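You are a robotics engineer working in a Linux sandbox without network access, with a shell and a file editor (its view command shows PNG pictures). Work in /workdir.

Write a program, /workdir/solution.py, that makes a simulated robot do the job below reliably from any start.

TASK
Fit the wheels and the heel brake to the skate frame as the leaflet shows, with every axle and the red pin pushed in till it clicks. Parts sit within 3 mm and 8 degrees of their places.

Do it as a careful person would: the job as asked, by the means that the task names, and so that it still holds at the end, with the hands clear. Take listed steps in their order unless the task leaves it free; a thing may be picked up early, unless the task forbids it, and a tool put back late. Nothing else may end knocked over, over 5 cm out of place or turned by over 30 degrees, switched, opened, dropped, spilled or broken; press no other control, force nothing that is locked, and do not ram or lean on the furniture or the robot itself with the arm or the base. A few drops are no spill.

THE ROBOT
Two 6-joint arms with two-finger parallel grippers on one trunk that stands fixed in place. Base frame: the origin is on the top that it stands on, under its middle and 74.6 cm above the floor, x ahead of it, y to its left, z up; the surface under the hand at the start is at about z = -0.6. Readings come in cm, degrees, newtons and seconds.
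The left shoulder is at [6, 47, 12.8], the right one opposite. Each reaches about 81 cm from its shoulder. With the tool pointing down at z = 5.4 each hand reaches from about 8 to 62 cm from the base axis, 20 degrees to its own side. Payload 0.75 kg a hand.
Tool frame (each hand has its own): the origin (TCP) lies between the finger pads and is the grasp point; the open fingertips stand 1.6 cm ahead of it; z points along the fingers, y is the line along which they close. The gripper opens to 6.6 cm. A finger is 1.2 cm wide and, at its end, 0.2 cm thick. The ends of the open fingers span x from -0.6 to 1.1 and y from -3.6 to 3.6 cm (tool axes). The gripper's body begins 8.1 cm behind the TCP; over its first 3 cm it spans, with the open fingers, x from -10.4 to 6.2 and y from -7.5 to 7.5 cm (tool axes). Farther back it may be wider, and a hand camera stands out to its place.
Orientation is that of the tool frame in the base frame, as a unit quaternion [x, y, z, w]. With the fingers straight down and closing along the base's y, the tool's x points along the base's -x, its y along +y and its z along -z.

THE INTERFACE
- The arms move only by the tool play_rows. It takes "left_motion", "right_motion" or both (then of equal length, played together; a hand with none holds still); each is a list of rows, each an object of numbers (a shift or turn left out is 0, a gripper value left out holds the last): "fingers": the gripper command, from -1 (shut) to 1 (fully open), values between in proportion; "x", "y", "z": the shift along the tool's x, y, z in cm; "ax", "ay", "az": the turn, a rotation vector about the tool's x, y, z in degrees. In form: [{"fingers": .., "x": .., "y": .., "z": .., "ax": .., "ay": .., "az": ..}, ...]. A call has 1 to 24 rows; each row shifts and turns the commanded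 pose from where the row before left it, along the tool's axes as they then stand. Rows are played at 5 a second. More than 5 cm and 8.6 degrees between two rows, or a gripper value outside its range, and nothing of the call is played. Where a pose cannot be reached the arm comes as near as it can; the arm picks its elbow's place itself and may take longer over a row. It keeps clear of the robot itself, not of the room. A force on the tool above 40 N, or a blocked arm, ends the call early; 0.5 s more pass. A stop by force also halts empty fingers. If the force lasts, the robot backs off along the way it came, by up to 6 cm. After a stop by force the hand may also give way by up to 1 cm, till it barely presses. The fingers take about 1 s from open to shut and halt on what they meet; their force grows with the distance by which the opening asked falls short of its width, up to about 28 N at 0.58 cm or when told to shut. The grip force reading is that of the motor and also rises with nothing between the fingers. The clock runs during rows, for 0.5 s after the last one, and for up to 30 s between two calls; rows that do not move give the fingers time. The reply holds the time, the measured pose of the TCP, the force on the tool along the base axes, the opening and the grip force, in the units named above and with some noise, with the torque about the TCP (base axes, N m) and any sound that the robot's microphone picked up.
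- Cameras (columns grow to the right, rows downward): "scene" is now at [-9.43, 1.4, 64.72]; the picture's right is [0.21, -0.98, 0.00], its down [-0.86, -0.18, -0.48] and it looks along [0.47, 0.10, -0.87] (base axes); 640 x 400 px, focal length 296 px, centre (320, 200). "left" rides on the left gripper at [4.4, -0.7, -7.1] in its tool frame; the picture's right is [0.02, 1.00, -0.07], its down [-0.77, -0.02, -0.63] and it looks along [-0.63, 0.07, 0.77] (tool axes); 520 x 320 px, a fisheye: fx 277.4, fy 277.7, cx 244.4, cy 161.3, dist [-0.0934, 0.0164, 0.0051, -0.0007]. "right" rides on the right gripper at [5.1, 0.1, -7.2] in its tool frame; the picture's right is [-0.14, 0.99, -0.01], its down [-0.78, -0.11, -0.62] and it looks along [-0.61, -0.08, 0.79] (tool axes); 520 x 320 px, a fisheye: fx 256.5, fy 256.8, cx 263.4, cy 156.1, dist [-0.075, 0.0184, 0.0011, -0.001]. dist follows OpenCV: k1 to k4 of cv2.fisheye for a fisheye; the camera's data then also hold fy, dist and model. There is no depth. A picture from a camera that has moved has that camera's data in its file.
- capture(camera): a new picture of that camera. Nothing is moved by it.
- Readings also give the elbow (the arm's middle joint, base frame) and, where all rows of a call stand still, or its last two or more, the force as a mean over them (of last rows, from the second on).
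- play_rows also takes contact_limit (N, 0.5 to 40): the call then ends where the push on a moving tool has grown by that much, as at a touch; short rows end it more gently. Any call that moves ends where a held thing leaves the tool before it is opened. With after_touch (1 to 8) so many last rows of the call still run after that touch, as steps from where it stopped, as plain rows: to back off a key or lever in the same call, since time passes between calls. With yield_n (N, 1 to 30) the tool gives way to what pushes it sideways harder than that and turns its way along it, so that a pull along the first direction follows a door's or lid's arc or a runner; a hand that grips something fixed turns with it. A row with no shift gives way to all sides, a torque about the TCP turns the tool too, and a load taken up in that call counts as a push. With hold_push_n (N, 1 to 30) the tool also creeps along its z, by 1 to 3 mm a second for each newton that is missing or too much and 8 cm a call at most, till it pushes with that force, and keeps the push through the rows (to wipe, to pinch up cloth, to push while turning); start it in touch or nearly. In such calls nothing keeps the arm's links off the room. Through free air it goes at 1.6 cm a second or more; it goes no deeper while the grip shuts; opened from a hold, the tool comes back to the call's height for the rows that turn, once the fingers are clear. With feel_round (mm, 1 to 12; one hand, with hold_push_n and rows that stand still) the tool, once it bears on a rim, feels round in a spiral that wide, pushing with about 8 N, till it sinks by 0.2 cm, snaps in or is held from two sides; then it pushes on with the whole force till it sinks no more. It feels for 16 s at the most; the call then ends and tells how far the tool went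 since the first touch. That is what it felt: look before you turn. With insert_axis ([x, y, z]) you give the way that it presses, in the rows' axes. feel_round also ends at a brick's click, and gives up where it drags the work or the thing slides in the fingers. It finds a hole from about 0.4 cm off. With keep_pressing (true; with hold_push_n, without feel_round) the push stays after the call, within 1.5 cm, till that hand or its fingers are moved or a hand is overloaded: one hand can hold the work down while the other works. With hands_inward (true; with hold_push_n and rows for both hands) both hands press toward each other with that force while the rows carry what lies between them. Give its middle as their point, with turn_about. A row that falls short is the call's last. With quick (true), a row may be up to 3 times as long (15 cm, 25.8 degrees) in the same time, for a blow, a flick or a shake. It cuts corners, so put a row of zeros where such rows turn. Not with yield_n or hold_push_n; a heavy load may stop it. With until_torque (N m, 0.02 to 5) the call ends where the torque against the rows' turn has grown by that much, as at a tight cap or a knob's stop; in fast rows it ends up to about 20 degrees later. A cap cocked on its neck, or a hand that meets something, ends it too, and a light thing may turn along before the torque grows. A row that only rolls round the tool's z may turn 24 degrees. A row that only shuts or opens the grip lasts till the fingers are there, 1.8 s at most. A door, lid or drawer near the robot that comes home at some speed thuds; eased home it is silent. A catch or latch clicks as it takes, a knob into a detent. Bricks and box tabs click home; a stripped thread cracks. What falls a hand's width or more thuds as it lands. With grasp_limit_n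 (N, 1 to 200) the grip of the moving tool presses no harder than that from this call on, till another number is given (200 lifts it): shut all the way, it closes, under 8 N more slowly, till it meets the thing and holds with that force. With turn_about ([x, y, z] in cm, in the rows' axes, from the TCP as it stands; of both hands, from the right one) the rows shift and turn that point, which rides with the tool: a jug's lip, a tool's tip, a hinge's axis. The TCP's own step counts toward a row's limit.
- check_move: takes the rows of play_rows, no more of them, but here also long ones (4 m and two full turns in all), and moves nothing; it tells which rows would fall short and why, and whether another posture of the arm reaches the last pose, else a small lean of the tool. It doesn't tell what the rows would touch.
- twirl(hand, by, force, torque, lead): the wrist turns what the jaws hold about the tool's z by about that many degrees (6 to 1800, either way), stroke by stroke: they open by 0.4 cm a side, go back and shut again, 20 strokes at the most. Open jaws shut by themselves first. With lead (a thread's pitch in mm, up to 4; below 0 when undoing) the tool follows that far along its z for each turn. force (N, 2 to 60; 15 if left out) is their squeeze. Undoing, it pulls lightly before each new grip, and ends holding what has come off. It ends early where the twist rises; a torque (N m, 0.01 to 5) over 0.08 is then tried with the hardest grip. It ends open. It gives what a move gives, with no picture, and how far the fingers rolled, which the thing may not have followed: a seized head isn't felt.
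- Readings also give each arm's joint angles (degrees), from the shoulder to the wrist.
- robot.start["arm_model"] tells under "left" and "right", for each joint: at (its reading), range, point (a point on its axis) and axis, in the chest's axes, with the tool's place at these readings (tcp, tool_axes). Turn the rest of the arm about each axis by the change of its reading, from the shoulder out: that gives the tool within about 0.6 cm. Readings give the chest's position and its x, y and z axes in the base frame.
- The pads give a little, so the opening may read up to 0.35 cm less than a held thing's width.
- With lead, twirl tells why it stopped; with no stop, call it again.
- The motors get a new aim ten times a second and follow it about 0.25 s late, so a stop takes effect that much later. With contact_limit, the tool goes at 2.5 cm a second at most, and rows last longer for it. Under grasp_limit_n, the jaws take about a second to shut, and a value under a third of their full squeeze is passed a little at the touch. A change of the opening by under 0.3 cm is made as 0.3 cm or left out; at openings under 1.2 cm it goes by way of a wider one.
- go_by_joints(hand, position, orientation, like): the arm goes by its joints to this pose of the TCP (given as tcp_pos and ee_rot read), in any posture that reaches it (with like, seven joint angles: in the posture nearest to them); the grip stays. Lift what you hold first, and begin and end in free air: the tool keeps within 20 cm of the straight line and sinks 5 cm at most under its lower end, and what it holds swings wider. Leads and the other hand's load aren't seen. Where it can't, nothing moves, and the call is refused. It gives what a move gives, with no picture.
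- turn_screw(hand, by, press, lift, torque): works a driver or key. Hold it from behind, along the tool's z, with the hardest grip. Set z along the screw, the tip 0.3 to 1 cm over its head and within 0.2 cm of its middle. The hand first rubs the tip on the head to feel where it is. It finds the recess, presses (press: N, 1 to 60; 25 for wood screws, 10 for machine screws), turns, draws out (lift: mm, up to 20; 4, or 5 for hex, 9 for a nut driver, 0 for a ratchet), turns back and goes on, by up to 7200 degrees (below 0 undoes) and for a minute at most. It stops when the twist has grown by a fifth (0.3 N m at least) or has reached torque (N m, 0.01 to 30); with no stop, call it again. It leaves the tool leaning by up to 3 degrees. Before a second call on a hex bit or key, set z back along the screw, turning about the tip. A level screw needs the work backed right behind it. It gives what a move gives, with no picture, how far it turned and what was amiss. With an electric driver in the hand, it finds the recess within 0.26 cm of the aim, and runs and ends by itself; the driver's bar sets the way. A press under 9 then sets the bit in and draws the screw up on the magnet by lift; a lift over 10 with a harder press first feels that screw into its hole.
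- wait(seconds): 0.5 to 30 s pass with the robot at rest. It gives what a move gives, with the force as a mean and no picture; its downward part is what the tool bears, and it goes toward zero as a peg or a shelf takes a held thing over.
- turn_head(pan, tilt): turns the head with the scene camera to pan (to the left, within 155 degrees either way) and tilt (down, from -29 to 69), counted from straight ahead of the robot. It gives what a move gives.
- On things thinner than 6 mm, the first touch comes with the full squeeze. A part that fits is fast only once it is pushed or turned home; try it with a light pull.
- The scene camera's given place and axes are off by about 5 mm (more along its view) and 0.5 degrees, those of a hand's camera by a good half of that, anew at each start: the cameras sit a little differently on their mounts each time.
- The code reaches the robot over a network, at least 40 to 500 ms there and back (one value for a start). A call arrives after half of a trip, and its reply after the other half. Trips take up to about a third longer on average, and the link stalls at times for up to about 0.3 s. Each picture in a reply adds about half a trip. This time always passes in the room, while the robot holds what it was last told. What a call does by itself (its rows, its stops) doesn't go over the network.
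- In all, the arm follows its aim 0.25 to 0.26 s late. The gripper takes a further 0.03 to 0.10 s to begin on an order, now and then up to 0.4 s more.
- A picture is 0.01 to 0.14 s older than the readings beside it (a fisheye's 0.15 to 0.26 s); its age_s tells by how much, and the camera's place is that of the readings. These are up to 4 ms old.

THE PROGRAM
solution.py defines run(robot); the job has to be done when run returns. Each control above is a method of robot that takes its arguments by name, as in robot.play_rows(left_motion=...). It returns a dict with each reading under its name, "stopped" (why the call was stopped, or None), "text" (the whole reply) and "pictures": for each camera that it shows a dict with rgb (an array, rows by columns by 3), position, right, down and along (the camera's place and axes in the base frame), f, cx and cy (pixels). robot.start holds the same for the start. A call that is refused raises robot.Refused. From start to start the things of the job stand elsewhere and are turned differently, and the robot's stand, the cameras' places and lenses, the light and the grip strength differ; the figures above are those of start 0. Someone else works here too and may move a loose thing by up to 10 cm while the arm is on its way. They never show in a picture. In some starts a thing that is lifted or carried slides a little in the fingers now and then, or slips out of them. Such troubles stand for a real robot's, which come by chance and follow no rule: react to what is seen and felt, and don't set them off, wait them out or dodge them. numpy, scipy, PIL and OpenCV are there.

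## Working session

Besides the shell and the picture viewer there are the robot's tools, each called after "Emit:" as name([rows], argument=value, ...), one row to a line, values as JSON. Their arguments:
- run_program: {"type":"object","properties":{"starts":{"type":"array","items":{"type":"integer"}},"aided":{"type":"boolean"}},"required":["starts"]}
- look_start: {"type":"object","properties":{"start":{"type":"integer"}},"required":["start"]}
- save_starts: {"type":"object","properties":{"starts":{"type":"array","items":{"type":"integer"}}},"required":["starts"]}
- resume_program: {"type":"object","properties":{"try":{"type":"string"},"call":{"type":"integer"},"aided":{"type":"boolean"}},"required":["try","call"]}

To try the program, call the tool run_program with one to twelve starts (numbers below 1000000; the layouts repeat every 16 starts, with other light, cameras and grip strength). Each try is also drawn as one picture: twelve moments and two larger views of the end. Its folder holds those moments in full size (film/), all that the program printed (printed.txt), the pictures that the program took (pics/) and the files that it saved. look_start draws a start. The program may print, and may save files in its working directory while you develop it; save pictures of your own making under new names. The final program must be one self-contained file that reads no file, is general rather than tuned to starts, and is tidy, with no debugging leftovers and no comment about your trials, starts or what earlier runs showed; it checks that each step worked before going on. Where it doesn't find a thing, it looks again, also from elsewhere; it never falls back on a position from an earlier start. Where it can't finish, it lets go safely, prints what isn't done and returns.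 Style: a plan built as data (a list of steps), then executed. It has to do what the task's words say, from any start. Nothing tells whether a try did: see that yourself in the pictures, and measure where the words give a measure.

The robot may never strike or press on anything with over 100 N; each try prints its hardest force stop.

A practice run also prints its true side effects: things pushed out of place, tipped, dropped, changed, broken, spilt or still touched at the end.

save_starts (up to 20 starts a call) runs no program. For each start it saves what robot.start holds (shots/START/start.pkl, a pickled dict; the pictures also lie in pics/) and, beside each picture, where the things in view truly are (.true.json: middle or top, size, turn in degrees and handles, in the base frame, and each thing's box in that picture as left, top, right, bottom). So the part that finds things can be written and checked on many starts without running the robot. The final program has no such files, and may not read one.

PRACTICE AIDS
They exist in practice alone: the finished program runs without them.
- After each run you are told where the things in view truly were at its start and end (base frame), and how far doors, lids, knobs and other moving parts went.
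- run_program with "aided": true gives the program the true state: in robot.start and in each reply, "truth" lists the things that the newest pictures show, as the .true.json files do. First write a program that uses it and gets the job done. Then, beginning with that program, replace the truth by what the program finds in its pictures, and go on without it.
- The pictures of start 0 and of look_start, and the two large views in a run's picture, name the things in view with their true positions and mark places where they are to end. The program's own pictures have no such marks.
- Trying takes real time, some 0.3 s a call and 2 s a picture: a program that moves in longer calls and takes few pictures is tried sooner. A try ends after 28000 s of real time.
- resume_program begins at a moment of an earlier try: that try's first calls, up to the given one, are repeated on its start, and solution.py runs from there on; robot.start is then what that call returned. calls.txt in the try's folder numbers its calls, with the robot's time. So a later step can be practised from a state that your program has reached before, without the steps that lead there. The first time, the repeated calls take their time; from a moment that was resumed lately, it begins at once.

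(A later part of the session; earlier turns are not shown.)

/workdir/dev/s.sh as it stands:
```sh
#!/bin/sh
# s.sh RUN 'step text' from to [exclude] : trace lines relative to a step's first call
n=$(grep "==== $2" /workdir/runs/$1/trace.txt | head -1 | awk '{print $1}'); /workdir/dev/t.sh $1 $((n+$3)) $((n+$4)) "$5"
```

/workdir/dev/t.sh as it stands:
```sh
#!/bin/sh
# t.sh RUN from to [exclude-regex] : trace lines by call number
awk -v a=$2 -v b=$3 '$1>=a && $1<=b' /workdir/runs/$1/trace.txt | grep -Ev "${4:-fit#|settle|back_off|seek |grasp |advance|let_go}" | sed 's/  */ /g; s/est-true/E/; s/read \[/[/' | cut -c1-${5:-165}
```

Emit:
run_program(starts=[10,9,14,1], aided=true)

```text
start 10: the program ran to its end; ended at 1040 s after 508 calls; force stops 0; side effects: none; picture: runs/028_start10/film.png
truly, at the start (base frame, cm): white wheel middle [32.9, 31.2, 3.4], turned 115.0 degrees; orange wheel middle [26.8, 28.3, 3.6], turned 115.0 degrees; orange wheel middle [29.1, 39.5, 3.6], turned 115.0 degrees; white wheel middle [22.9, 36.8, 3.4], turned 115.0 degrees; brake holder middle [39.0, -24.6, 1.0], turned -60.0 degrees; brake pad middle [52.1, -29.2, 1.1], turned -92.0 degrees; gold axle middle [23.5, -22.6, 1.2], turned -85.0 degrees; gold axle middle [23.8, -26.5, 1.2], turned -85.0 degrees; gold axle middle [24.2, -30.5, 1.2], turned -85.0 degrees; black axle middle [24.8, -34.5, 1.2], turned -85.0 degrees; red pin middle [25.2, -38.5, 1.1], turned -85.0 degrees; axle rest middle [23.9, -30.6, 0.2], turned -85.0 degrees; wheel rack middle [27.9, 34.0, 0.5], turned -65.0 degrees; skate leaflet middle [62.9, 3.1, 12.4], turned -65.0 degrees
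truly, at the end (base frame, cm): white wheel middle [29.0, 12.6, 5.8], turned 101.0 degrees; orange wheel middle [31.9, -2.8, 5.8], turned 100.0 degrees; orange wheel middle [30.4, 4.9, 5.8], turned 101.0 degrees; white wheel middle [33.3, -10.4, 5.8], turned 100.0 degrees; brake holder middle [34.0, -14.2, 5.6], turned -79.0 degrees; brake pad middle [34.5, -16.9, 7.3], turned -79.0 degrees; gold axle middle [28.3, 12.5, 5.8], turned -79.0 degrees; gold axle middle [29.7, 4.8, 5.8], turned -79.0 degrees; gold axle middle [31.1, -2.9, 5.8], turned -79.0 degrees; black axle middle [32.5, -10.6, 5.8], turned -79.0 degrees; red pin middle [33.8, -17.0, 6.5], turned -78.0 degrees; axle rest middle [23.9, -30.9, 0.2], turned -86.0 degrees; wheel rack middle [27.6, 34.0, 0.5], turned -65.0 degrees
Done: white wheel into place 4
orange wheel into place 3: stopped in row 8 (left hand): the held thing left the tool; the commanded pose is now the measured one; trying again
Done: orange wheel into place 3
Done: orange wheel into place 2
Done: white wheel into place 1
Done: gold axle through wheel 1
Done: gold axle through wheel 2
Done: gold axle through wheel 3
Done: brake holder onto the heel
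Done: black axle through the holder and wheel 4
Done: brake pad into the holder
Done: red pin through the holder and the pad

start 9: the program ran to its end; ended at 903 s after 521 calls; force stops 0; side effects: none; picture: runs/028_start9/film.png
truly, at the start (base frame, cm): white wheel middle [35.8, 23.8, 3.8], turned 89.0 degrees; orange wheel middle [29.0, 23.8, 4.0], turned 89.0 degrees; orange wheel middle [36.0, 33.1, 4.0], turned -91.0 degrees; white wheel middle [29.2, 33.1, 3.8], turned 89.0 degrees; brake holder middle [55.7, -23.1, 1.4], turned -37.0 degrees; brake pad middle [55.2, -37.4, 1.5], turned -89.0 degrees; gold axle middle [19.0, -23.0, 1.6], turned -49.0 degrees; gold axle middle [21.6, -26.0, 1.6], turned -49.0 degrees; gold axle middle [24.2, -29.1, 1.6], turned -49.0 degrees; black axle middle [27.1, -31.9, 1.6], turned -49.0 degrees; red pin middle [29.7, -34.9, 1.5], turned -49.0 degrees; axle rest middle [24.0, -29.2, 0.6], turned -49.0 degrees; wheel rack middle [32.5, 28.5, 0.9], turned -91.0 degrees; skate leaflet middle [61.9, 7.4, 12.8], turned -77.0 degrees
truly, at the end (base frame, cm): white wheel middle [38.8, -14.6, 6.2], turned -83.0 degrees; orange wheel middle [37.8, -6.9, 6.2], turned 97.0 degrees; orange wheel middle [36.9, 0.8, 6.2], turned -83.0 degrees; white wheel middle [36.0, 8.6, 6.2], turned 97.0 degrees; brake holder middle [39.2, -18.5, 6.0], turned -83.0 degrees; brake pad middle [39.6, -21.1, 7.7], turned -82.0 degrees; gold axle middle [35.2, 8.5, 6.2], turned -83.0 degrees; gold axle middle [36.2, 0.8, 6.2], turned -83.0 degrees; gold axle middle [37.1, -7.0, 6.2], turned -83.0 degrees; black axle middle [38.0, -14.7, 6.2], turned -83.0 degrees; red pin middle [38.9, -21.2, 6.9], turned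 -82.0 degrees; axle rest middle [24.0, -29.3, 0.6], turned -49.0 degrees; wheel rack middle [32.2, 28.5, 0.9], turned -91.0 degrees
Done: white wheel into place 4
Done: orange wheel into place 3
Done: orange wheel into place 2
Done: white wheel into place 1
Done: gold axle through wheel 1
Done: gold axle through wheel 2
Done: gold axle through wheel 3
Done: brake holder onto the heel
Done: black axle through the holder and wheel 4
Done: brake pad into the holder
Done: red pin through the holder and the pad

start 14: the program ran to its end; ended at 1035 s after 513 calls; force stops 0; side effects: none; picture: runs/028_start14/film.png
truly, at the start (base frame, cm): white wheel middle [42.4, 39.9, 4.1], turned 120.0 degrees; orange wheel middle [36.5, 36.4, 4.3], turned 120.0 degrees; orange wheel middle [37.7, 47.9, 4.3], turned -59.0 degrees; white wheel middle [31.9, 44.4, 4.1], turned 120.0 degrees; brake holder middle [32.5, -15.5, 1.8], turned -105.0 degrees; brake pad middle [25.8, -26.9, 1.8], turned -134.0 degrees; gold axle middle [10.2, -14.4, 1.9], turned -112.0 degrees; gold axle middle [8.7, -18.1, 1.9], turned -112.0 degrees; gold axle middle [7.2, -21.9, 1.9], turned -112.0 degrees; black axle middle [6.0, -25.7, 1.9], turned -112.0 degrees; red pin middle [4.5, -29.4, 1.8], turned -112.0 degrees; skate leaflet middle [57.3, -10.5, 13.2], turned -88.0 degrees; wheel rack middle [37.1, 42.2, 1.2], turned -60.0 degrees; axle rest middle [7.0, -21.8, 1.0], turned -112.0 degrees
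truly, at the end (base frame, cm): white wheel middle [27.1, -3.1, 6.5], turned 80.0 degrees; orange wheel middle [28.4, 4.6, 6.5], turned 80.0 degrees; orange wheel middle [29.7, 12.2, 6.5], turned -100.0 degrees; white wheel middle [31.1, 19.9, 6.5], turned 80.0 degrees; brake holder middle [26.4, -7.0, 6.4], turned -99.0 degrees; brake pad middle [25.9, -9.7, 8.0], turned -99.0 degrees; gold axle middle [30.3, 20.0, 6.5], turned -100.0 degrees; gold axle middle [29.0, 12.3, 6.5], turned -100.0 degrees; gold axle middle [27.7, 4.7, 6.5], turned -100.0 degrees; black axle middle [26.3, -3.0, 6.5], turned -100.0 degrees; red pin middle [25.3, -9.5, 7.2], turned -99.0 degrees; wheel rack middle [36.9, 42.1, 1.2], turned -60.0 degrees; axle rest middle [7.0, -21.9, 1.0], turned -113.0 degrees
Done: white wheel into place 4
Done: orange wheel into place 3
Done: orange wheel into place 2
Done: white wheel into place 1
Done: gold axle through wheel 1
Done: gold axle through wheel 2
Done: gold axle through wheel 3
Done: brake holder onto the heel
Done: black axle through the holder and wheel 4
Done: brake pad into the holder
Done: red pin through the holder and the pad

start 1: the program ran to its end; ended at 1056 s after 516 calls; force stops 0; side effects: none; picture: runs/028_start1/film.png
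truly, at the start (base frame, cm): white wheel middle [34.8, 31.4, 3.3], turned 58.0 degrees; orange wheel middle [29.0, 35.0, 3.6], turned 58.0 degrees; orange wheel middle [39.7, 39.2, 3.6], turned -122.0 degrees; white wheel middle [33.9, 42.8, 3.3], turned 58.0 degrees; brake holder middle [36.0, -21.9, 1.0], turned -100.0 degrees; brake pad middle [47.1, -17.1, 1.1], turned -69.0 degrees; gold axle middle [24.4, -21.0, 1.2], turned -118.0 degrees; gold axle middle [22.5, -24.6, 1.2], turned -118.0 degrees; gold axle middle [20.6, -28.1, 1.2], turned -118.0 degrees; black axle middle [19.0, -31.8, 1.2], turned -118.0 degrees; red pin middle [17.2, -35.3, 1.1], turned -118.0 degrees; skate leaflet middle [60.2, 7.9, 12.4], turned -81.0 degrees; axle rest middle [20.4, -28.0, 0.2], turned -118.0 degrees; wheel rack middle [34.4, 37.1, 0.5], turned -122.0 degrees
truly, at the end (base frame, cm): white wheel middle [37.7, 19.8, 5.8], turned -99.0 degrees; orange wheel middle [36.5, 12.0, 5.8], turned -99.0 degrees; orange wheel middle [35.4, 4.3, 5.8], turned 81.0 degrees; white wheel middle [34.2, -3.4, 5.8], turned -99.0 degrees; brake holder middle [33.6, -7.2, 5.6], turned -98.0 degrees; brake pad middle [33.2, -9.9, 7.3], turned -98.0 degrees; gold axle middle [37.0, 19.8, 5.8], turned -99.0 degrees; gold axle middle [35.8, 12.1, 5.8], turned -99.0 degrees; gold axle middle [34.6, 4.4, 5.8], turned -99.0 degrees; black axle middle [33.4, -3.3, 5.8], turned -99.0 degrees; red pin middle [32.5, -9.8, 6.4], turned -97.0 degrees; wheel rack middle [34.1, 37.3, 0.5], turned -122.0 degrees; axle rest middle [20.3, -28.2, 0.2], turned -118.0 degrees
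Done: white wheel into place 4
Done: orange wheel into place 3
Done: orange wheel into place 2
Done: white wheel into place 1
Done: gold axle through wheel 1
Done: gold axle through wheel 2
Done: gold axle through wheel 3
Done: brake holder onto the heel
Done: black axle through the holder and wheel 4
Done: brake pad into the holder
Done: red pin through the holder and the pad
```

Emit:
run_program(starts=[32,33,34,35,36,37,38,39], aided=true)

```text
start 32: the program ran to its end; ended at 881 s after 478 calls; force stops 0; side effects: none; picture: runs/029_start32/film.png
truly, at the start (base frame, cm): white wheel middle [38.5, 29.1, 3.6], turned 81.0 degrees; orange wheel middle [31.8, 30.2, 3.8], turned 81.0 degrees; orange wheel middle [40.0, 38.3, 3.8], turned -100.0 degrees; white wheel middle [33.3, 39.4, 3.6], turned 81.0 degrees; brake holder middle [31.6, -16.8, 1.2], turned -91.0 degrees; brake pad middle [42.0, -26.9, 1.3], turned -109.0 degrees; gold axle middle [22.4, -7.1, 1.4], turned -90.0 degrees; gold axle middle [22.4, -11.1, 1.4], turned -90.0 degrees; gold axle middle [22.4, -15.1, 1.4], turned -90.0 degrees; black axle middle [22.8, -19.1, 1.4], turned -90.0 degrees; red pin middle [22.8, -23.1, 1.3], turned -90.0 degrees; axle rest middle [22.2, -15.1, 0.4], turned -90.0 degrees; wheel rack middle [35.9, 34.3, 0.7], turned -99.0 degrees; skate leaflet middle [61.5, 5.3, 12.7], turned -75.0 degrees
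truly, at the end (base frame, cm): white wheel middle [29.5, -2.1, 6.0], turned 99.0 degrees; orange wheel middle [28.2, 5.7, 6.0], turned 100.0 degrees; orange wheel middle [26.9, 13.3, 6.0], turned -80.0 degrees; white wheel middle [25.6, 21.1, 6.0], turned 100.0 degrees; brake holder middle [30.1, -5.8, 5.8], turned -80.0 degrees; brake pad middle [30.6, -8.5, 7.5], turned -80.0 degrees; gold axle middle [24.9, 20.9, 6.0], turned -81.0 degrees; gold axle middle [26.2, 13.2, 6.0], turned -81.0 degrees; gold axle middle [27.5, 5.5, 6.0], turned -81.0 degrees; black axle middle [28.7, -2.2, 6.0], turned -81.0 degrees; red pin middle [29.9, -8.6, 6.7], turned -80.0 degrees; wheel rack middle [35.4, 34.6, 0.7], turned -97.0 degrees; axle rest middle [22.2, -15.8, 0.4], turned -90.0 degrees
Done: white wheel into place 4
Done: orange wheel into place 3
Done: orange wheel into place 2
Done: white wheel into place 1
Done: gold axle through wheel 1
Done: gold axle through wheel 2
Done: gold axle through wheel 3
Done: brake holder onto the heel
Done: black axle through the holder and wheel 4
Done: brake pad into the holder
Done: red pin through the holder and the pad

start 33: the program ran to its end; ended at 966 s after 510 calls; force stops 0; side effects: none; picture: runs/029_start33/film.png
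truly, at the start (base frame, cm): white wheel middle [34.8, 31.4, 3.3], turned 58.0 degrees; orange wheel middle [29.0, 35.0, 3.6], turned 58.0 degrees; orange wheel middle [39.7, 39.2, 3.6], turned -122.0 degrees; white wheel middle [33.9, 42.8, 3.3], turned 58.0 degrees; brake holder middle [36.0, -21.9, 1.0], turned -100.0 degrees; brake pad middle [47.1, -17.1, 1.1], turned -69.0 degrees; gold axle middle [24.4, -21.0, 1.2], turned -118.0 degrees; gold axle middle [22.5, -24.6, 1.2], turned -118.0 degrees; gold axle middle [20.6, -28.1, 1.2], turned -118.0 degrees; black axle middle [19.0, -31.8, 1.2], turned -118.0 degrees; red pin middle [17.2, -35.3, 1.1], turned -118.0 degrees; axle rest middle [20.4, -28.0, 0.2], turned -118.0 degrees; skate leaflet middle [60.2, 7.9, 12.4], turned -81.0 degrees; wheel rack middle [34.4, 37.1, 0.5], turned -122.0 degrees
truly, at the end (base frame, cm): white wheel middle [37.7, 19.8, 5.8], turned -99.0 degrees; orange wheel middle [36.5, 12.0, 5.8], turned -99.0 degrees; orange wheel middle [35.4, 4.3, 5.8], turned 82.0 degrees; white wheel middle [34.2, -3.4, 5.8], turned -98.0 degrees; brake holder middle [33.6, -7.2, 5.6], turned -98.0 degrees; brake pad middle [33.2, -9.9, 7.3], turned -98.0 degrees; gold axle middle [37.0, 19.8, 5.8], turned -99.0 degrees; gold axle middle [35.8, 12.1, 5.8], turned -99.0 degrees; gold axle middle [34.6, 4.4, 5.8], turned -99.0 degrees; black axle middle [33.4, -3.3, 5.8], turned -99.0 degrees; red pin middle [32.5, -9.8, 6.4], turned -97.0 degrees; wheel rack middle [34.2, 37.2, 0.5], turned -122.0 degrees; axle rest middle [20.3, -28.2, 0.2], turned -118.0 degrees
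Done: white wheel into place 4
Done: orange wheel into place 3
Done: orange wheel into place 2
Done: white wheel into place 1
Done: gold axle through wheel 1
Done: gold axle through wheel 2
Done: gold axle through wheel 3
Done: brake holder onto the heel
Done: black axle through the holder and wheel 4
Done: brake pad into the holder
Done: red pin through the holder and the pad

start 34: the program ran to its end; ended at 881 s after 494 calls; force stops 0; side effects: none; picture: runs/029_start34/film.png
truly, at the start (base frame, cm): white wheel middle [47.8, 18.5, 3.7], turned 58.0 degrees; orange wheel middle [42.2, 22.2, 3.9], turned -122.0 degrees; orange wheel middle [52.7, 26.2, 3.9], turned 58.0 degrees; white wheel middle [47.0, 29.9, 3.7], turned 58.0 degrees; brake holder middle [29.2, -24.9, 1.4], turned -138.0 degrees; brake pad middle [27.5, -36.7, 1.4], turned -106.0 degrees; gold axle middle [12.6, -7.9, 1.5], turned -108.0 degrees; gold axle middle [11.4, -11.7, 1.5], turned -108.0 degrees; gold axle middle [10.1, -15.5, 1.5], turned -108.0 degrees; black axle middle [9.2, -19.4, 1.5], turned -108.0 degrees; red pin middle [8.0, -23.2, 1.4], turned -108.0 degrees; skate leaflet middle [51.8, -11.7, 12.8], turned -114.0 degrees; wheel rack middle [47.4, 24.2, 0.8], turned -122.0 degrees; axle rest middle [9.9, -15.4, 0.6], turned -108.0 degrees
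truly, at the end (base frame, cm): white wheel middle [34.1, 13.5, 6.1], turned 77.0 degrees; orange wheel middle [32.4, 5.9, 6.1], turned -102.0 degrees; orange wheel middle [30.6, -1.7, 6.1], turned -103.0 degrees; white wheel middle [28.9, -9.3, 6.1], turned -103.0 degrees; brake holder middle [28.0, -13.0, 6.0], turned -102.0 degrees; brake pad middle [27.4, -15.7, 7.6], turned -102.0 degrees; gold axle middle [33.4, 13.7, 6.1], turned -103.0 degrees; gold axle middle [29.9, -1.5, 6.1], turned -103.0 degrees; gold axle middle [31.6, 6.1, 6.1], turned -103.0 degrees; black axle middle [28.2, -9.1, 6.1], turned -103.0 degrees; red pin middle [26.8, -15.5, 6.8], turned -102.0 degrees; axle rest middle [9.7, -16.1, 0.6], turned -108.0 degrees; wheel rack middle [46.8, 24.6, 0.8], turned -122.0 degrees
Done: white wheel into place 4
Done: orange wheel into place 3
Done: orange wheel into place 2
Done: white wheel into place 1
Done: gold axle through wheel 1
Done: gold axle through wheel 2
Done: gold axle through wheel 3
Done: brake holder onto the heel
Done: black axle through the holder and wheel 4
Done: brake pad into the holder
Done: red pin through the holder and the pad

start 35: the program ran to its end; ended at 1150 s after 552 calls; force stops 0; side effects: none; picture: runs/029_start35/film.png
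truly, at the start (base frame, cm): white wheel middle [26.7, 52.8, 4.2], turned 119.0 degrees; orange wheel middle [20.8, 49.4, 4.4], turned 119.0 degrees; orange wheel middle [22.3, 60.8, 4.4], turned 119.0 degrees; white wheel middle [16.3, 57.6, 4.2], turned 119.0 degrees; brake holder middle [35.8, -9.1, 1.8], turned -78.0 degrees; brake pad middle [46.9, -2.2, 1.9], turned -63.0 degrees; gold axle middle [19.8, -20.2, 2.0], turned -96.0 degrees; gold axle middle [20.6, -8.3, 2.0], turned -96.0 degrees; gold axle middle [19.8, -16.2, 2.0], turned -96.0 degrees; black axle middle [20.2, -12.2, 2.0], turned -96.0 degrees; red pin middle [19.4, -24.2, 1.9], turned -96.0 degrees; skate leaflet middle [44.1, 23.7, 13.3], turned -85.0 degrees; axle rest middle [19.6, -16.2, 1.0], turned -96.0 degrees; wheel rack middle [21.5, 55.2, 1.3], turned -61.0 degrees
truly, at the end (base frame, cm): white wheel middle [30.2, 9.8, 6.6], turned 102.0 degrees; orange wheel middle [27.0, 25.1, 6.6], turned 103.0 degrees; orange wheel middle [28.6, 17.5, 6.6], turned -78.0 degrees; white wheel middle [25.4, 32.7, 6.6], turned -78.0 degrees; brake holder middle [31.0, 6.1, 6.4], turned -78.0 degrees; brake pad middle [31.6, 3.5, 8.1], turned -78.0 degrees; gold axle middle [27.9, 17.3, 6.6], turned -78.0 degrees; gold axle middle [24.7, 32.6, 6.6], turned -78.0 degrees; gold axle middle [26.3, 25.0, 6.6], turned -78.0 degrees; black axle middle [29.5, 9.7, 6.6], turned -78.0 degrees; red pin middle [30.9, 3.3, 7.3], turned -77.0 degrees; wheel rack middle [21.4, 55.2, 1.3], turned -61.0 degrees; skate leaflet middle [44.1, 23.7, 13.3], turned -85.0 degrees; axle rest middle [19.6, -16.3, 1.0], turned -96.0 degrees
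Done: white wheel into place 4
Done: orange wheel into place 3
Done: orange wheel into place 2
Done: white wheel into place 1
Done: gold axle through wheel 1
Done: gold axle through wheel 2
Done: gold axle through wheel 3
brake holder onto the heel: the right arm fell short; trying again
brake holder onto the heel: the right arm doesn't reach that far; trying again
Done: brake holder onto the heel
Done: black axle through the holder and wheel 4
Done: brake pad into the holder
Done: red pin through the holder and the pad

start 36: the program ran to its end; ended at 1097 s after 534 calls; force stops 0; side effects: none; picture: runs/029_start36/film.png
truly, at the start (base frame, cm): white wheel middle [28.0, 27.2, 4.1], turned 103.0 degrees; orange wheel middle [21.4, 25.6, 4.3], turned 103.0 degrees; orange wheel middle [25.9, 36.1, 4.3], turned 103.0 degrees; white wheel middle [19.2, 34.9, 4.1], turned -77.0 degrees; brake holder middle [35.5, -24.4, 1.8], turned -114.0 degrees; brake pad middle [51.7, -30.6, 1.8], turned -94.0 degrees; gold axle middle [23.6, -24.6, 1.9], turned -73.0 degrees; gold axle middle [24.7, -28.5, 1.9], turned -73.0 degrees; gold axle middle [25.9, -32.3, 1.9], turned -73.0 degrees; black axle middle [27.4, -36.0, 1.9], turned -73.0 degrees; red pin middle [28.5, -39.8, 1.8], turned -73.0 degrees; axle rest middle [25.6, -32.4, 1.0], turned -73.0 degrees; skate leaflet middle [58.2, -0.1, 13.2], turned -92.0 degrees; wheel rack middle [23.6, 31.0, 1.2], turned -77.0 degrees
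truly, at the end (base frame, cm): white wheel middle [32.3, -8.6, 6.5], turned 100.0 degrees; orange wheel middle [30.9, -0.9, 6.5], turned 100.0 degrees; orange wheel middle [29.5, 6.8, 6.5], turned 100.0 degrees; white wheel middle [28.2, 14.5, 6.5], turned -80.0 degrees; brake holder middle [32.9, -12.4, 6.3], turned -79.0 degrees; brake pad middle [33.4, -15.0, 8.0], turned -79.0 degrees; gold axle middle [27.4, 14.4, 6.5], turned -80.0 degrees; gold axle middle [28.8, 6.7, 6.5], turned -80.0 degrees; gold axle middle [30.2, -1.0, 6.5], turned -80.0 degrees; black axle middle [31.5, -8.7, 6.5], turned -80.0 degrees; red pin middle [32.7, -15.1, 7.2], turned -78.0 degrees; axle rest middle [25.5, -32.0, 1.0], turned -73.0 degrees; wheel rack middle [23.5, 31.0, 1.2], turned -77.0 degrees
Done: white wheel into place 4
Done: orange wheel into place 3
Done: orange wheel into place 2
Done: white wheel into place 1
Done: gold axle through wheel 1
Done: gold axle through wheel 2
Done: gold axle through wheel 3
Done: brake holder onto the heel
Done: black axle through the holder and wheel 4
Done: brake pad into the holder
Done: red pin through the holder and the pad

start 37: the program ran to its end; ended at 975 s after 494 calls; force stops 0; side effects: none; picture: runs/029_start37/film.png
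truly, at the start (base frame, cm): white wheel middle [32.1, 37.5, 3.3], turned 46.0 degrees; orange wheel middle [27.1, 42.1, 3.5], turned 47.0 degrees; orange wheel middle [38.3, 44.2, 3.5], turned 47.0 degrees; white wheel middle [33.4, 48.9, 3.3], turned 47.0 degrees; brake holder middle [29.1, -26.1, 1.0], turned -88.0 degrees; brake pad middle [31.4, -17.0, 1.0], turned -91.0 degrees; gold axle middle [14.1, -13.9, 1.1], turned -76.0 degrees; gold axle middle [15.1, -17.8, 1.1], turned -76.0 degrees; gold axle middle [17.3, -25.5, 1.1], turned -76.0 degrees; black axle middle [16.0, -21.7, 1.1], turned -75.0 degrees; red pin middle [18.3, -29.4, 1.0], turned -76.0 degrees; axle rest middle [15.8, -21.8, 0.2], turned -76.0 degrees; skate leaflet middle [62.1, 1.3, 12.4], turned -112.0 degrees; wheel rack middle [32.8, 43.2, 0.4], turned -133.0 degrees
truly, at the end (base frame, cm): white wheel middle [36.0, 21.5, 5.7], turned -98.0 degrees; orange wheel middle [34.9, 13.8, 5.7], turned -98.0 degrees; orange wheel middle [33.8, 6.0, 5.7], turned -98.0 degrees; white wheel middle [32.7, -1.7, 5.7], turned -98.0 degrees; brake holder middle [32.1, -5.5, 5.5], turned -98.0 degrees; brake pad middle [31.8, -8.2, 7.2], turned -97.0 degrees; gold axle middle [34.1, 13.9, 5.7], turned -98.0 degrees; gold axle middle [35.2, 21.6, 5.7], turned -98.0 degrees; gold axle middle [33.0, 6.1, 5.7], turned -98.0 degrees; black axle middle [31.9, -1.6, 5.7], turned -98.0 degrees; red pin middle [31.1, -8.1, 6.4], turned -97.0 degrees; wheel rack middle [32.5, 43.3, 0.4], turned -133.0 degrees; axle rest middle [15.8, -22.1, 0.2], turned -76.0 degrees
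Done: white wheel into place 4
Done: orange wheel into place 3
Done: orange wheel into place 2
Done: white wheel into place 1
Done: gold axle through wheel 1
Done: gold axle through wheel 2
Done: gold axle through wheel 3
Done: brake holder onto the heel
Done: black axle through the holder and wheel 4
Done: brake pad into the holder
Done: red pin through the holder and the pad

start 38: the program ran to its end; ended at 1108 s after 514 calls; force stops 0; side effects: none; picture: runs/029_start38/film.png
truly, at the start (base frame, cm): white wheel middle [26.9, 46.1, 4.1], turned 74.0 degrees; orange wheel middle [20.3, 47.9, 4.3], turned 74.0 degrees; orange wheel middle [29.4, 54.9, 4.3], turned 74.0 degrees; white wheel middle [22.8, 56.8, 4.1], turned 74.0 degrees; brake holder middle [38.5, -11.3, 1.8], turned -66.0 degrees; brake pad middle [31.1, -7.3, 1.8], turned -88.0 degrees; gold axle middle [23.8, -14.1, 1.9], turned -87.0 degrees; gold axle middle [24.0, -18.1, 1.9], turned -87.0 degrees; gold axle middle [24.2, -22.1, 1.9], turned -87.0 degrees; black axle middle [24.8, -26.1, 1.9], turned -87.0 degrees; red pin middle [25.0, -30.1, 1.8], turned -87.0 degrees; skate leaflet middle [55.9, 7.7, 13.2], turned -81.0 degrees; axle rest middle [23.9, -22.1, 1.0], turned -87.0 degrees; wheel rack middle [24.9, 51.5, 1.2], turned -106.0 degrees
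truly, at the end (base frame, cm): white wheel middle [25.5, 29.1, 6.5], turned -88.0 degrees; orange wheel middle [25.8, 21.3, 6.5], turned -87.0 degrees; orange wheel middle [26.2, 13.5, 6.5], turned -88.0 degrees; white wheel middle [26.5, 5.7, 6.5], turned -88.0 degrees; brake holder middle [26.6, 1.9, 6.4], turned -87.0 degrees; brake pad middle [26.8, -0.8, 8.0], turned -87.0 degrees; gold axle middle [24.8, 29.1, 6.5], turned -88.0 degrees; gold axle middle [25.4, 13.5, 6.5], turned -88.0 degrees; gold axle middle [25.1, 21.3, 6.5], turned -88.0 degrees; black axle middle [25.7, 5.7, 6.5], turned -88.0 degrees; red pin middle [26.0, -0.9, 7.2], turned -86.0 degrees; wheel rack middle [25.7, 51.4, 1.2], turned -108.0 degrees; axle rest middle [23.9, -22.4, 1.0], turned -87.0 degrees
Done: white wheel into place 4
Done: orange wheel into place 3
Done: orange wheel into place 2
Done: white wheel into place 1
Done: gold axle through wheel 1
Done: gold axle through wheel 2
Done: gold axle through wheel 3
Done: brake holder onto the heel
Done: black axle through the holder and wheel 4
Done: brake pad into the holder
Done: red pin through the holder and the pad

start 39: the program ran to its end; ended at 921 s after 489 calls; force stops 0; side effects: none; picture: runs/029_start39/film.png
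truly, at the start (base frame, cm): white wheel middle [51.6, 31.7, 4.1], turned 95.0 degrees; orange wheel middle [44.8, 31.0, 4.3], turned 95.0 degrees; orange wheel middle [50.8, 40.8, 4.3], turned 95.0 degrees; white wheel middle [44.0, 40.3, 4.1], turned 95.0 degrees; brake holder middle [40.8, -13.5, 1.8], turned -130.0 degrees; brake pad middle [36.8, -27.4, 1.8], turned -142.0 degrees; gold axle middle [18.4, -13.8, 1.9], turned -127.0 degrees; gold axle middle [16.0, -17.0, 1.9], turned -127.0 degrees; gold axle middle [13.5, -20.2, 1.9], turned -127.0 degrees; black axle middle [11.4, -23.6, 1.9], turned -127.0 degrees; red pin middle [9.0, -26.8, 1.8], turned -127.0 degrees; axle rest middle [13.3, -20.0, 1.0], turned -127.0 degrees; wheel rack middle [47.8, 36.0, 1.2], turned -85.0 degrees; skate leaflet middle [63.0, 2.9, 13.2], turned -97.0 degrees
truly, at the end (base frame, cm): white wheel middle [33.1, -0.2, 6.5], turned 82.0 degrees; orange wheel middle [34.2, 7.5, 6.5], turned 82.0 degrees; orange wheel middle [35.4, 15.2, 6.5], turned 82.0 degrees; white wheel middle [36.5, 22.9, 6.5], turned 82.0 degrees; brake holder middle [32.5, -4.0, 6.3], turned -98.0 degrees; brake pad middle [32.2, -6.7, 8.0], turned -98.0 degrees; gold axle middle [35.8, 23.0, 6.5], turned -98.0 degrees; gold axle middle [34.6, 15.3, 6.5], turned -98.0 degrees; gold axle middle [33.5, 7.6, 6.5], turned -98.0 degrees; black axle middle [32.4, -0.1, 6.5], turned -98.0 degrees; red pin middle [31.5, -6.6, 7.2], turned -97.0 degrees; wheel rack middle [47.3, 36.0, 1.2], turned -85.0 degrees; axle rest middle [13.3, -20.2, 1.0], turned -127.0 degrees
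Done: white wheel into place 4
Done: orange wheel into place 3
Done: orange wheel into place 2
Done: white wheel into place 1
Done: gold axle through wheel 1
Done: gold axle through wheel 2
Done: gold axle through wheel 3
Done: brake holder onto the heel
Done: black axle through the holder and wheel 4
Done: brake pad into the holder
Done: red pin through the holder and the pad
```

```bash
cd /workdir; dev/s.sh 029_start35 'brake holder' 0 50 | head -70; cat src/f_arm.py
```

```text
 318 inspect: at 0.03 -0.02 0.02 -0.00 0.41 -0.14 E 0.63 -0.05 -0.13 yaw -0.4 tilt 90/90
 318 carry_out ======== brake holder onto the heel t=672 cpu=67
 319 travel: left q [ 13 -19 102 -1 96 1] at [25.9 51. 25.1]
 320 travel: right q [ 50 32 70 0 78 -17] at [ 35.5 -12.4 12.7]
 321 sightings: #210 brake holder 1.90 1.82 1.20 1.16 at 36.98 -11.70 -0.29 up 0.01 0.01 1.00 E 0.59 -0.11 -0.24 yaw 0.1 tilt 90/89
 322 travel: right q [ 73 13 84 -24 74 71] at [ 25.3 -11. 20.8]
 323 sightings: #211 brake holder 1.86 1.81 1.36 1.30 at 36.91 -11.63 -0.12 up 0.01 0.00 1.00 E 0.53 -0.03 -0.07 yaw 0.2 tilt 90/90
 323 agreed: 1.85 True E 0.50 -0.03 -0.02 yaw 0.2 tilt 90/90
 323 agreed: 1.80 True E 0.59 -0.04 0.03 yaw -1.0 tilt 90/91
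 323 agreed: 1.20 True E -0.04 0.17 0.45 yaw 56.8 tilt 90/0
 323 agreed: 1.86 True E 0.50 -0.03 -0.02 yaw 0.3 tilt 90/90
 323 agreed: 1.80 True E 0.58 -0.04 0.05 yaw -0.9 tilt 90/91
 323 agreed: 1.20 True E -0.02 0.16 0.44 yaw 39.9 tilt 90/0
 323 seek: brake holder at 36.30 -9.03 1.78 up 0.01 0.01 1.00 E 0.50 -0.03 -0.02 yaw 0.3 tilt 90/90
 323 choose: cost 3 right [ 36.9 -11.6 -0.1] tilt pick 20 place 20 width 4.6 to [32.1 3.5 4.4] up [0. 0. 1.]
 325 travel: right q [ 38 27 86 22 58 -75] at [ 37.9 -14.7 9.4]
 326 locate: brake holder 36.92 -11.75 -0.33 E 0.53 -0.15 -0.29 yaw -0.0 tilt 90/89
 328 locate: brake holder 36.88 -11.76 -0.32 E 0.49 -0.14 -0.27 yaw -0.0 tilt 90/89
 330 locate: brake holder 36.85 -11.80 -0.28 E 0.45 -0.18 -0.24 yaw 0.0 tilt 90/89
 331 set_gap: 0.00 -> 4.51 (33 N)
 332 slide: miss -0.08 -0.02 -0.37 force 0 [0.08, -0.29, -4.77]
 333 check: at 1.45 -16.06 -0.99 -0.58 0.51 0.56 | hand 0.08 0.00 -0.04 -0.01 0.06 -0.15 gap 4.51 E 0.38 -0.16 -0.33 yaw -0.7 tilt 89/90
 334 travel: right q [ 59 47 47 14 72 -46] at [31.4 4.3 13.1]
 335 check: at -0.49 0.19 5.29 -0.57 0.28 1.12 | hand 0.08 0.00 -0.04 0.02 0.03 -0.15 gap 4.49 E 0.54 -0.00 -0.23 yaw -0.2 tilt 90/90
 338 check: at -0.03 -0.03 2.40 -0.22 0.48 -0.17 | hand 0.08 0.00 -0.04 0.04 0.08 -0.16 gap 4.49 E 0.49 -0.01 -0.19 yaw -0.5 tilt 89/90
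 342 slide: miss 0.17 0.14 0.27 force 0 [4.51, 4.96, 6.99]
 343 check: at 0.17 0.33 1.93 4.28 -0.32 -0.28 | hand 0.07 0.00 -0.06 -0.02 -3.45 -0.21 gap 4.51 E 0.53 0.02 -0.26 yaw -0.6 tilt 90/89
 344 slide: miss 0.17 0.11 1.25 force 0 [-4.49, -9.83, 3.91]
 345 check: at 0.22 0.36 1.83 5.59 -0.76 -0.20 | hand 0.06 0.00 -0.09 -0.05 -7.51 -0.37 gap 4.51 E 0.56 0.01 -0.20 yaw -0.6 tilt 91/89
 346 slide: miss 0.24 0.08 0.81 force 2 [-4.67, -10.73, 3.84]
 347 check: at 0.23 0.52 1.39 10.76 -0.63 -0.17 | hand 0.06 -0.00 -0.16 0.11 -17.18 -0.55 gap 4.51 E 0.45 -0.02 -0.23 yaw -0.6 tilt 90/89
 349 slide: miss 0.32 0.14 1.09 force 3 [-2.94, -8.62, 8.48]
 350 check: at 0.29 0.49 1.60 8.04 -0.74 0.12 | hand 0.09 0.01 -0.19 0.16 -23.53 -0.72 gap 4.49 E 0.47 -0.04 -0.22 yaw -0.3 tilt 91/89
 350 feel_round [0.12]
 352 !! right hand out of reach, approached as far as the arm can: row 1 (row 1: the arm is stretched; short by 1.3 cm and 1.0 degrees)
 352 TROUBLE the right arm fell short
 352 TROUBLE the right arm doesn't reach that far
 353 travel: right q [ 64 65 6 -1 109 -38] at [30.6 3.5 15.7]
 354 check: at -1.28 -0.63 7.53 5.50 -0.94 0.44 | hand 0.13 -0.01 0.22 0.47 -25.74 -0.10 gap 4.47 E 0.49 0.01 -0.22 yaw 0.0 tilt 91/89
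 354 TROUBLE the right arm doesn't reach that far
 354 put_back []
 354 set_down []
 355 travel: right q [ 42 29 83 22 58 -70] at [ 36.5 -11. 9.9]
 356 check: at 1.50 -14.54 1.65 28.26 -1.00 0.02 | hand 0.11 -0.01 0.24 0.55 -25.92 -0.19 gap 4.47 E 0.34 -0.09 -0.20 yaw -0.6 tilt 91/89
 361 slide: miss -0.13 0.41 0.10 force 1 [1.4, 0.68, 2.84]
 363 slide: miss 0.13 0.01 0.61 force 0 [-0.57, 0.02, -4.29]
 364 travel: right q [ 49 32 66 0 82 -32] at [ 36.3 -12.5 14.7]
 366 sightings: #240 brake holder 1.95 1.92 1.84 1.83 at 36.71 -11.05 -0.19 up 0.01 0.01 1.00 E 0.44 -0.13 -0.14 yaw -0.5 tilt 90/90
 367 travel: right q [ 73 12 82 -24 74 71] at [ 25.1 -10.6 22.3]
 368 sightings: #241 brake holder 1.82 1.81 1.31 at 36.71 -10.94 -0.08 up 0.00 0.00 1.00 E 0.49 -0.01 -0.03 yaw -0.8 tilt 90/90
 368 agreed: 1.87 True E 0.48 -0.02 -0.01 yaw -0.8 tilt 90/90
 368 agreed: 1.86 True E 0.57 -0.02 0.03 yaw -1.9 tilt 90/91
 368 agreed: 1.13 True E -0.22 0.11 0.46 yaw -69.2 tilt 90/180
 368 agreed: 1.87 True E 0.47 -0.01 -0.01 yaw -0.8 tilt 90/90
 368 agreed: 1.86 True E 0.57 -0.02 0.03 yaw -1.9 tilt 90/91
 368 agreed: 1.81 False E 0.49 -0.02 -0.03 yaw -0.9 tilt 90/90
 368 agreed: 1.78 False E 0.53 -0.01 0.10 yaw -1.9 tilt 90/91
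 368 seek: brake holder at 36.17 -8.32 1.79 up 0.01 0.01 1.00 E 0.47 -0.01 -0.01 yaw -0.8 tilt 90/90
 368 choose: cost 3 right [ 36.7 -10.9 -0.1] tilt pick 20 place 20 width 4.6 to [32. 3.5 4.4] up [0. 0. 1.]
# ---------------------------------------------------------------- the arms

class Trouble(Exception):
    """Something did not go as it should."""


class Hopeless(Trouble):
    """Trying again would not help."""


class Link:
    """Passes calls on to the robot, and counts the clicks that it hears."""

    def __init__(self, robot):
        self.robot, self.start, self.clicks = robot, robot.start, 0

    def call(self, control, **arguments):
        try:
            reply = getattr(self.robot, control)(**arguments)
        except self.robot.Refused as refusal:
            raise Trouble(f"the robot refused: {refusal}") from refusal
        self.clicks += any(sound in reply["text"] for sound in ("snap", "click"))
        return reply

    def view(self, camera):
        return View(self.call("capture", camera=camera)["pictures"][camera])


class Chain:
    """An arm's links. Its angles: waist, upper arm's lean, elbow, forearm roll, wrist bend, wrist roll."""

    AXES = (Z, Y, Y, Z, Y, Z)
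    LOWEST = np.array([-125, -50, 20, -140, 16, -168])
    HIGHEST = np.array([125, 78, 158, 140, 121, 168])

    def __init__(self, model, chest):
        corners = np.array([model["point"][1], model["point"][3], model["point"][5], model["tcp"]])
        self.shoulder = corners[0] + chest
        self.upper, self.fore, self.hand = norm(np.diff(corners, axis=0), axis=1)

    def frames(self, angles):
        """The frame before each joint, and last the tool's."""
        frames = [shift(self.shoulder)]
        for axis, angle, length in zip(self.AXES, angles, (0, self.upper, self.fore, 0, 0, self.hand)):
            frames.append(frames[-1] @ turn(axis * angle) @ shift(Z * length))
        return frames

    def tool(self, angles):
        return self.frames(angles)[-1]

    def twists(self, angles):
        """The hand's twist for a degree of each joint."""
        return np.vstack([leeway(joint, 0, axis) for joint, axis in zip(self.frames(angles), self.AXES)])

    def levers(self, angles):
        """How far the tool point goes for a radian of each joint."""
        slide, spin = np.hsplit(np.degrees(self.twists(angles)), 2)
        return slide + np.cross(spin, self.tool(angles)[:3, 3])

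    def angles(self, tool):
        """The angles for a tool pose; beyond its reach the arm points there, stretched."""
        wrist = carry(tool, -self.hand * Z) - self.shoulder
        elbow = np.arccos(np.clip((wrist @ wrist - self.upper ** 2 - self.fore ** 2) / (2 * self.upper * self.fore), -1, 1))
        lean = (np.arctan2(norm(wrist[:2]), wrist[2])
                - np.arctan2(self.fore * np.sin(elbow), self.upper + self.fore * np.cos(elbow)))
        waist = heading(wrist)
        rest = (turn(Z * waist) @ turn(Y * np.degrees(lean + elbow))).T @ tool
        wrist_angles = (np.arctan2(rest[1, 2], rest[0, 2]), np.arccos(np.clip(rest[2, 2], -1, 1)),
                        np.arctan2(rest[2, 1], -rest[2, 0]))
        return np.r_[waist, np.degrees([lean, elbow, *wrist_angles])]

    def margin(self, angles):
        return np.minimum(angles - self.LOWEST, self.HIGHEST - angles).min()

    def standoff(self, angles, gap):
        """How far the hand is from the zone round the arm's own foot, which the robot won't enter."""
        hand = np.array([(0, side * y, z, radius) for side in (-1, 1)
                         for y, z, radius in ((gap / 2, 0, 3.6), (gap / 2, -4.6, 5.5), (1.9, -14, 10))])
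        points = carry(self.tool(angles), hand[:, :3]) - self.shoulder
        beyond = np.maximum([norm(points[:, :2], axis=1) - 9, points[:, 2] + 5.5], 0)
        return (norm(beyond, axis=0) - hand[:, 3]).min()


class Arm:
    """Moves one arm, making up for the offsets, the friction and the softness of its joints."""

    SLACK = np.array([0.25, 0.4, 0.35, 0.22, 0.2, 0.22])
    STIFFNESS = np.array([120, 350, 330, 140, 250, 13])
    CLOSE_ENOUGH = np.array([0.03, 0.03, 0.04, 0.35, 0.35, 0.35])
    WIDEST = 6.6
    LONGEST_LAG = 5.2

    def __init__(self, link, side):
        self.link, self.side = link, side
        self.chain = Chain(link.start["arm_model"][side], link.start["chest position"])
        self.home = np.array([12 if side == "left" else 2, -18, 102, 0, 96, 0])
        self.offsets, self.sag, self.push = np.zeros((3, 6))
        self.slack, self.mishaps = self.SLACK, []
        self.command = self.note(link.start)
        self.bracket = self.mount = inv(self.command) @ camera_pose(link.start["pictures"][side])

    @property
    def angles(self):
        return self.read + self.offsets

    @property
    def pose(self):
        return self.chain.tool(self.angles)

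    @property
    def parked(self):
        return np.abs(self.angles - self.home).max() < 10

    @property
    def pressed(self):
        return norm(self.force) > 18

    def balls(self, angles, gap):
        """Middles and radii of balls that stand for the hand and the forearm."""
        frames = self.chain.frames(angles)
        hand = [(x, side * (gap / 2 + y), 1.68 - back, 0) for side in (-1, 1) for back in (0, 0.7, 1.5, 2.5, 4, 5.7)
                for x in (-0.21 - 0.37 * back, 0.79 + 0.21 * back) for y in (0.1 * back, 0.19 + 0.44 * back)]
        hand += [(-0.5, y, -10, 2.7) for y in (-5.4, -2.7, 0, 2.7, 5.4)]
        hand = np.array(hand + [(0, 0, -14, 4), (-8, 0, -10.5, 2.8), (-5, 0, -13, 2.5), (*self.mount[:3, 3], 2)])
        forearm = np.linspace(frames[2][:3, 3], frames[3][:3, 3], 5)
        return np.vstack([carry(frames[-1], hand[:, :3]), forearm]), np.r_[hand[:, 3], [4] * 5]

    def strength(self, tool, way):
        """The hardest lasting push along a way that the joints' lag allows."""
        return self.LONGEST_LAG / np.abs(self.chain.levers(self.chain.angles(tool)) @ way / self.STIFFNESS).max()

    def note(self, reply):
        tool = pose(Rotation.from_quat(reply[self.side + "_ee_rot"]).as_matrix(), reply[self.side + "_tcp_pos"])
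        self.read = self.chain.angles(tool)
        self.gap, self.force = reply[self.side + "_finger_gap"], np.array(reply[self.side + "_force"])
        return tool

    def look(self):
        view = self.link.view(self.side)
        self.read = self.chain.angles(view.pose @ inv(self.bracket))
        view.arm, view.pose = self, self.pose @ self.mount
        return view

    def play(self, rows, **options):
        reply = self.link.call("play_rows", **{self.side + "_motion": rows}, **options)
        tool = self.note(reply)
        if reply["stopped"] or "as far as" in reply["text"] or "now the measured" in reply["text"]:
            self.command, self.push = tool, np.zeros(6)
            raise self.mishap(reply["stopped"] or f"the {self.side} arm fell short")

    def mishap(self, what):
        """A trouble that makes the present posture less liked."""
        self.mishaps.append(self.angles)
        return Trouble(what.split(" (the readings")[0])

    def order(self, postures, **options):
        """Plays one row for each set of joint angles."""
        command, rows = self.command, []
        for angles in postures:
            step = difference(inv(command) @ self.chain.tool(angles), SAME).round(2)
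            command = command @ moved(SAME, step)
            rows.append(dict(zip(("x", "y", "z", "ax", "ay", "az"), step.tolist())))
        self.play(rows, **options)
        self.command = command

    def send(self, path):
        """Commands a series of joint angles, and gives the arm time to come to rest."""
        postures = []
        for before, after in zip([self.chain.angles(self.command), *path], path):
            step = difference(self.chain.tool(after), self.chain.tool(before))
            pieces = int(max(norm(step[:3]) / 4.4, norm(step[3:]) / 7.8)) + 1
            postures.extend(np.linspace(before, after, pieces + 1)[1:])
        postures += [path[-1]] * 2
        for first in range(0, len(postures), 24):
            self.order(postures[first:first + 24])

    def surge(self, force):
        """Adds a force to the push for a moment."""
        steady = self.chain.angles(self.command)
        peak = steady + self.chain.levers(self.angles) @ force / self.STIFFNESS
        self.order([peak] * 2 + [steady] * 3, quick=True)

    def follow(self, path, force=None):
        """Leads each joint by what its friction takes, and by what a push with that force takes.

        With no force given the hand is in free air, and where it comes to rest tells the joints' sag and slack.
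        """
        push = np.zeros(6) if force is None else self.chain.levers(path[-1]) @ force / self.STIFFNESS
        pushes = np.linspace(self.push, push, int(np.abs(push - self.push).max() / 0.8) + 2)[1:]
        path = [*path] + [path[-1]] * (len(pushes) - len(path))
        lead = np.clip(self.chain.angles(self.command) - self.push - self.read - self.sag, -self.slack, self.slack)
        way, orders = np.zeros(6), []
        for row, (before, after) in enumerate(zip([self.angles, *path], path)):
            way = np.where(np.abs(after - before) > 1e-6, np.sign(after - before), way)
            lead = np.where(way, way * self.slack, 0.7 * lead)
            orders.append(after - self.offsets + self.sag + lead + pushes[min(row, len(pushes) - 1)])
        self.push = push
        far = np.abs(path[-1] - self.angles).max() > 5
        self.send(orders)
        if force is None and not self.pressed:
            miss = np.clip(path[-1] - self.angles, -0.8, 0.8) * np.abs(way)
            self.sag = self.sag + (0.75 if far else 0.5) * miss
            self.slack = np.clip(self.slack + (0.05 if far else 0.2) * miss * way, 0.4 * self.SLACK, 2.5 * self.SLACK)

    def paced(self, corners, speed):
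        """Joint angles row by row along a path, easing in and out."""
        corners = np.array(corners)
        marks = np.r_[0, np.cumsum(self.lengths(corners) + 1e-9)]
        strides = np.array([0.1])
        while strides.sum() < marks[-1]:
            rows = np.arange(len(strides) + 1)
            strides = np.minimum(np.minimum(0.8 * (rows + 1), 0.1 * (rows[::-1] + 1) ** 2), speed)
        places = np.cumsum(strides) * marks[-1] / strides.sum()
        return np.transpose([np.interp(places, marks, joint) for joint in corners.T])

    def lengths(self, path):
        """How long each piece of a path is, turns counted in."""
        tools = [self.chain.tool(angles) for angles in path]
        steps = np.array([difference(after, before) for before, after in zip(tools, tools[1:])])
        return np.max([norm(steps[:, :3], axis=1), 0.55 * norm(steps[:, 3:], axis=1),
                       0.4 * np.abs(np.diff(path, axis=0)).max(axis=1)], axis=0)

    def line(self, goal):
        """The joint angles along a straight way; joints that are as good as there stay put."""
        tool = self.pose
        step = difference(goal, tool)
        parts = np.linspace(0, 1, int(norm(step[:3])) + 2)
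        path = np.array([self.chain.angles(moved(tool, part * step)) for part in parts])
        if min(map(self.chain.margin, path)) < min(-3, self.chain.margin(path[0]) - 0.5):
            raise Trouble(f"the {self.side} arm doesn't reach that far")
        if norm(step[:3]) > 0.6:
            return path
        change, levers = path[-1] - path[0], self.chain.levers(path[-1])
        spared = change[3:] * (np.abs(change) < self.CLOSE_ENOUGH)[3:]
        change += np.r_[np.linalg.solve(levers[:3].T, spared @ levers[3:]), -spared]
        return [path[0], path[0] + change * (np.abs(change) >= self.CLOSE_ENOUGH)]

    def slide(self, goal, speed=1.2, force=None):
        self.follow(self.paced(self.line(goal), speed), force)

    def settle(self, goal, within, loose=ORIGIN):
        """Goes to a pose in free air and corrects till it is there; a miss along `loose` counts less."""
        for attempt in range(7):
            miss, askew = np.split(difference(goal, self.pose), 2)
            if max(norm(miss - 0.6 * (miss @ loose) * loose), norm(askew) / 10) < within + 0.008 * attempt:
                return
            self.slide(goal)
            if self.pressed:
                return

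    def bear_on(self, start, way):
        """Goes on from a pose by small steps till the tool rests on something."""
        for depth in (0.25, 0.4, 0.55, 0.75, 1.0):
            goal = shift(depth * way) @ start
            self.slide(goal, 0.2, ORIGIN)
            if difference(goal, self.pose)[:3] @ way > 0.4 or self.force @ way < -8:
                return

    def set_gap(self, gap):
        self.play([{"fingers": float(np.interp(gap, (0, self.WIDEST), (-1, 1)))}, {}, {}])

    def open(self):
        if self.gap < self.WIDEST - 0.3:
            self.set_gap(self.WIDEST)
```

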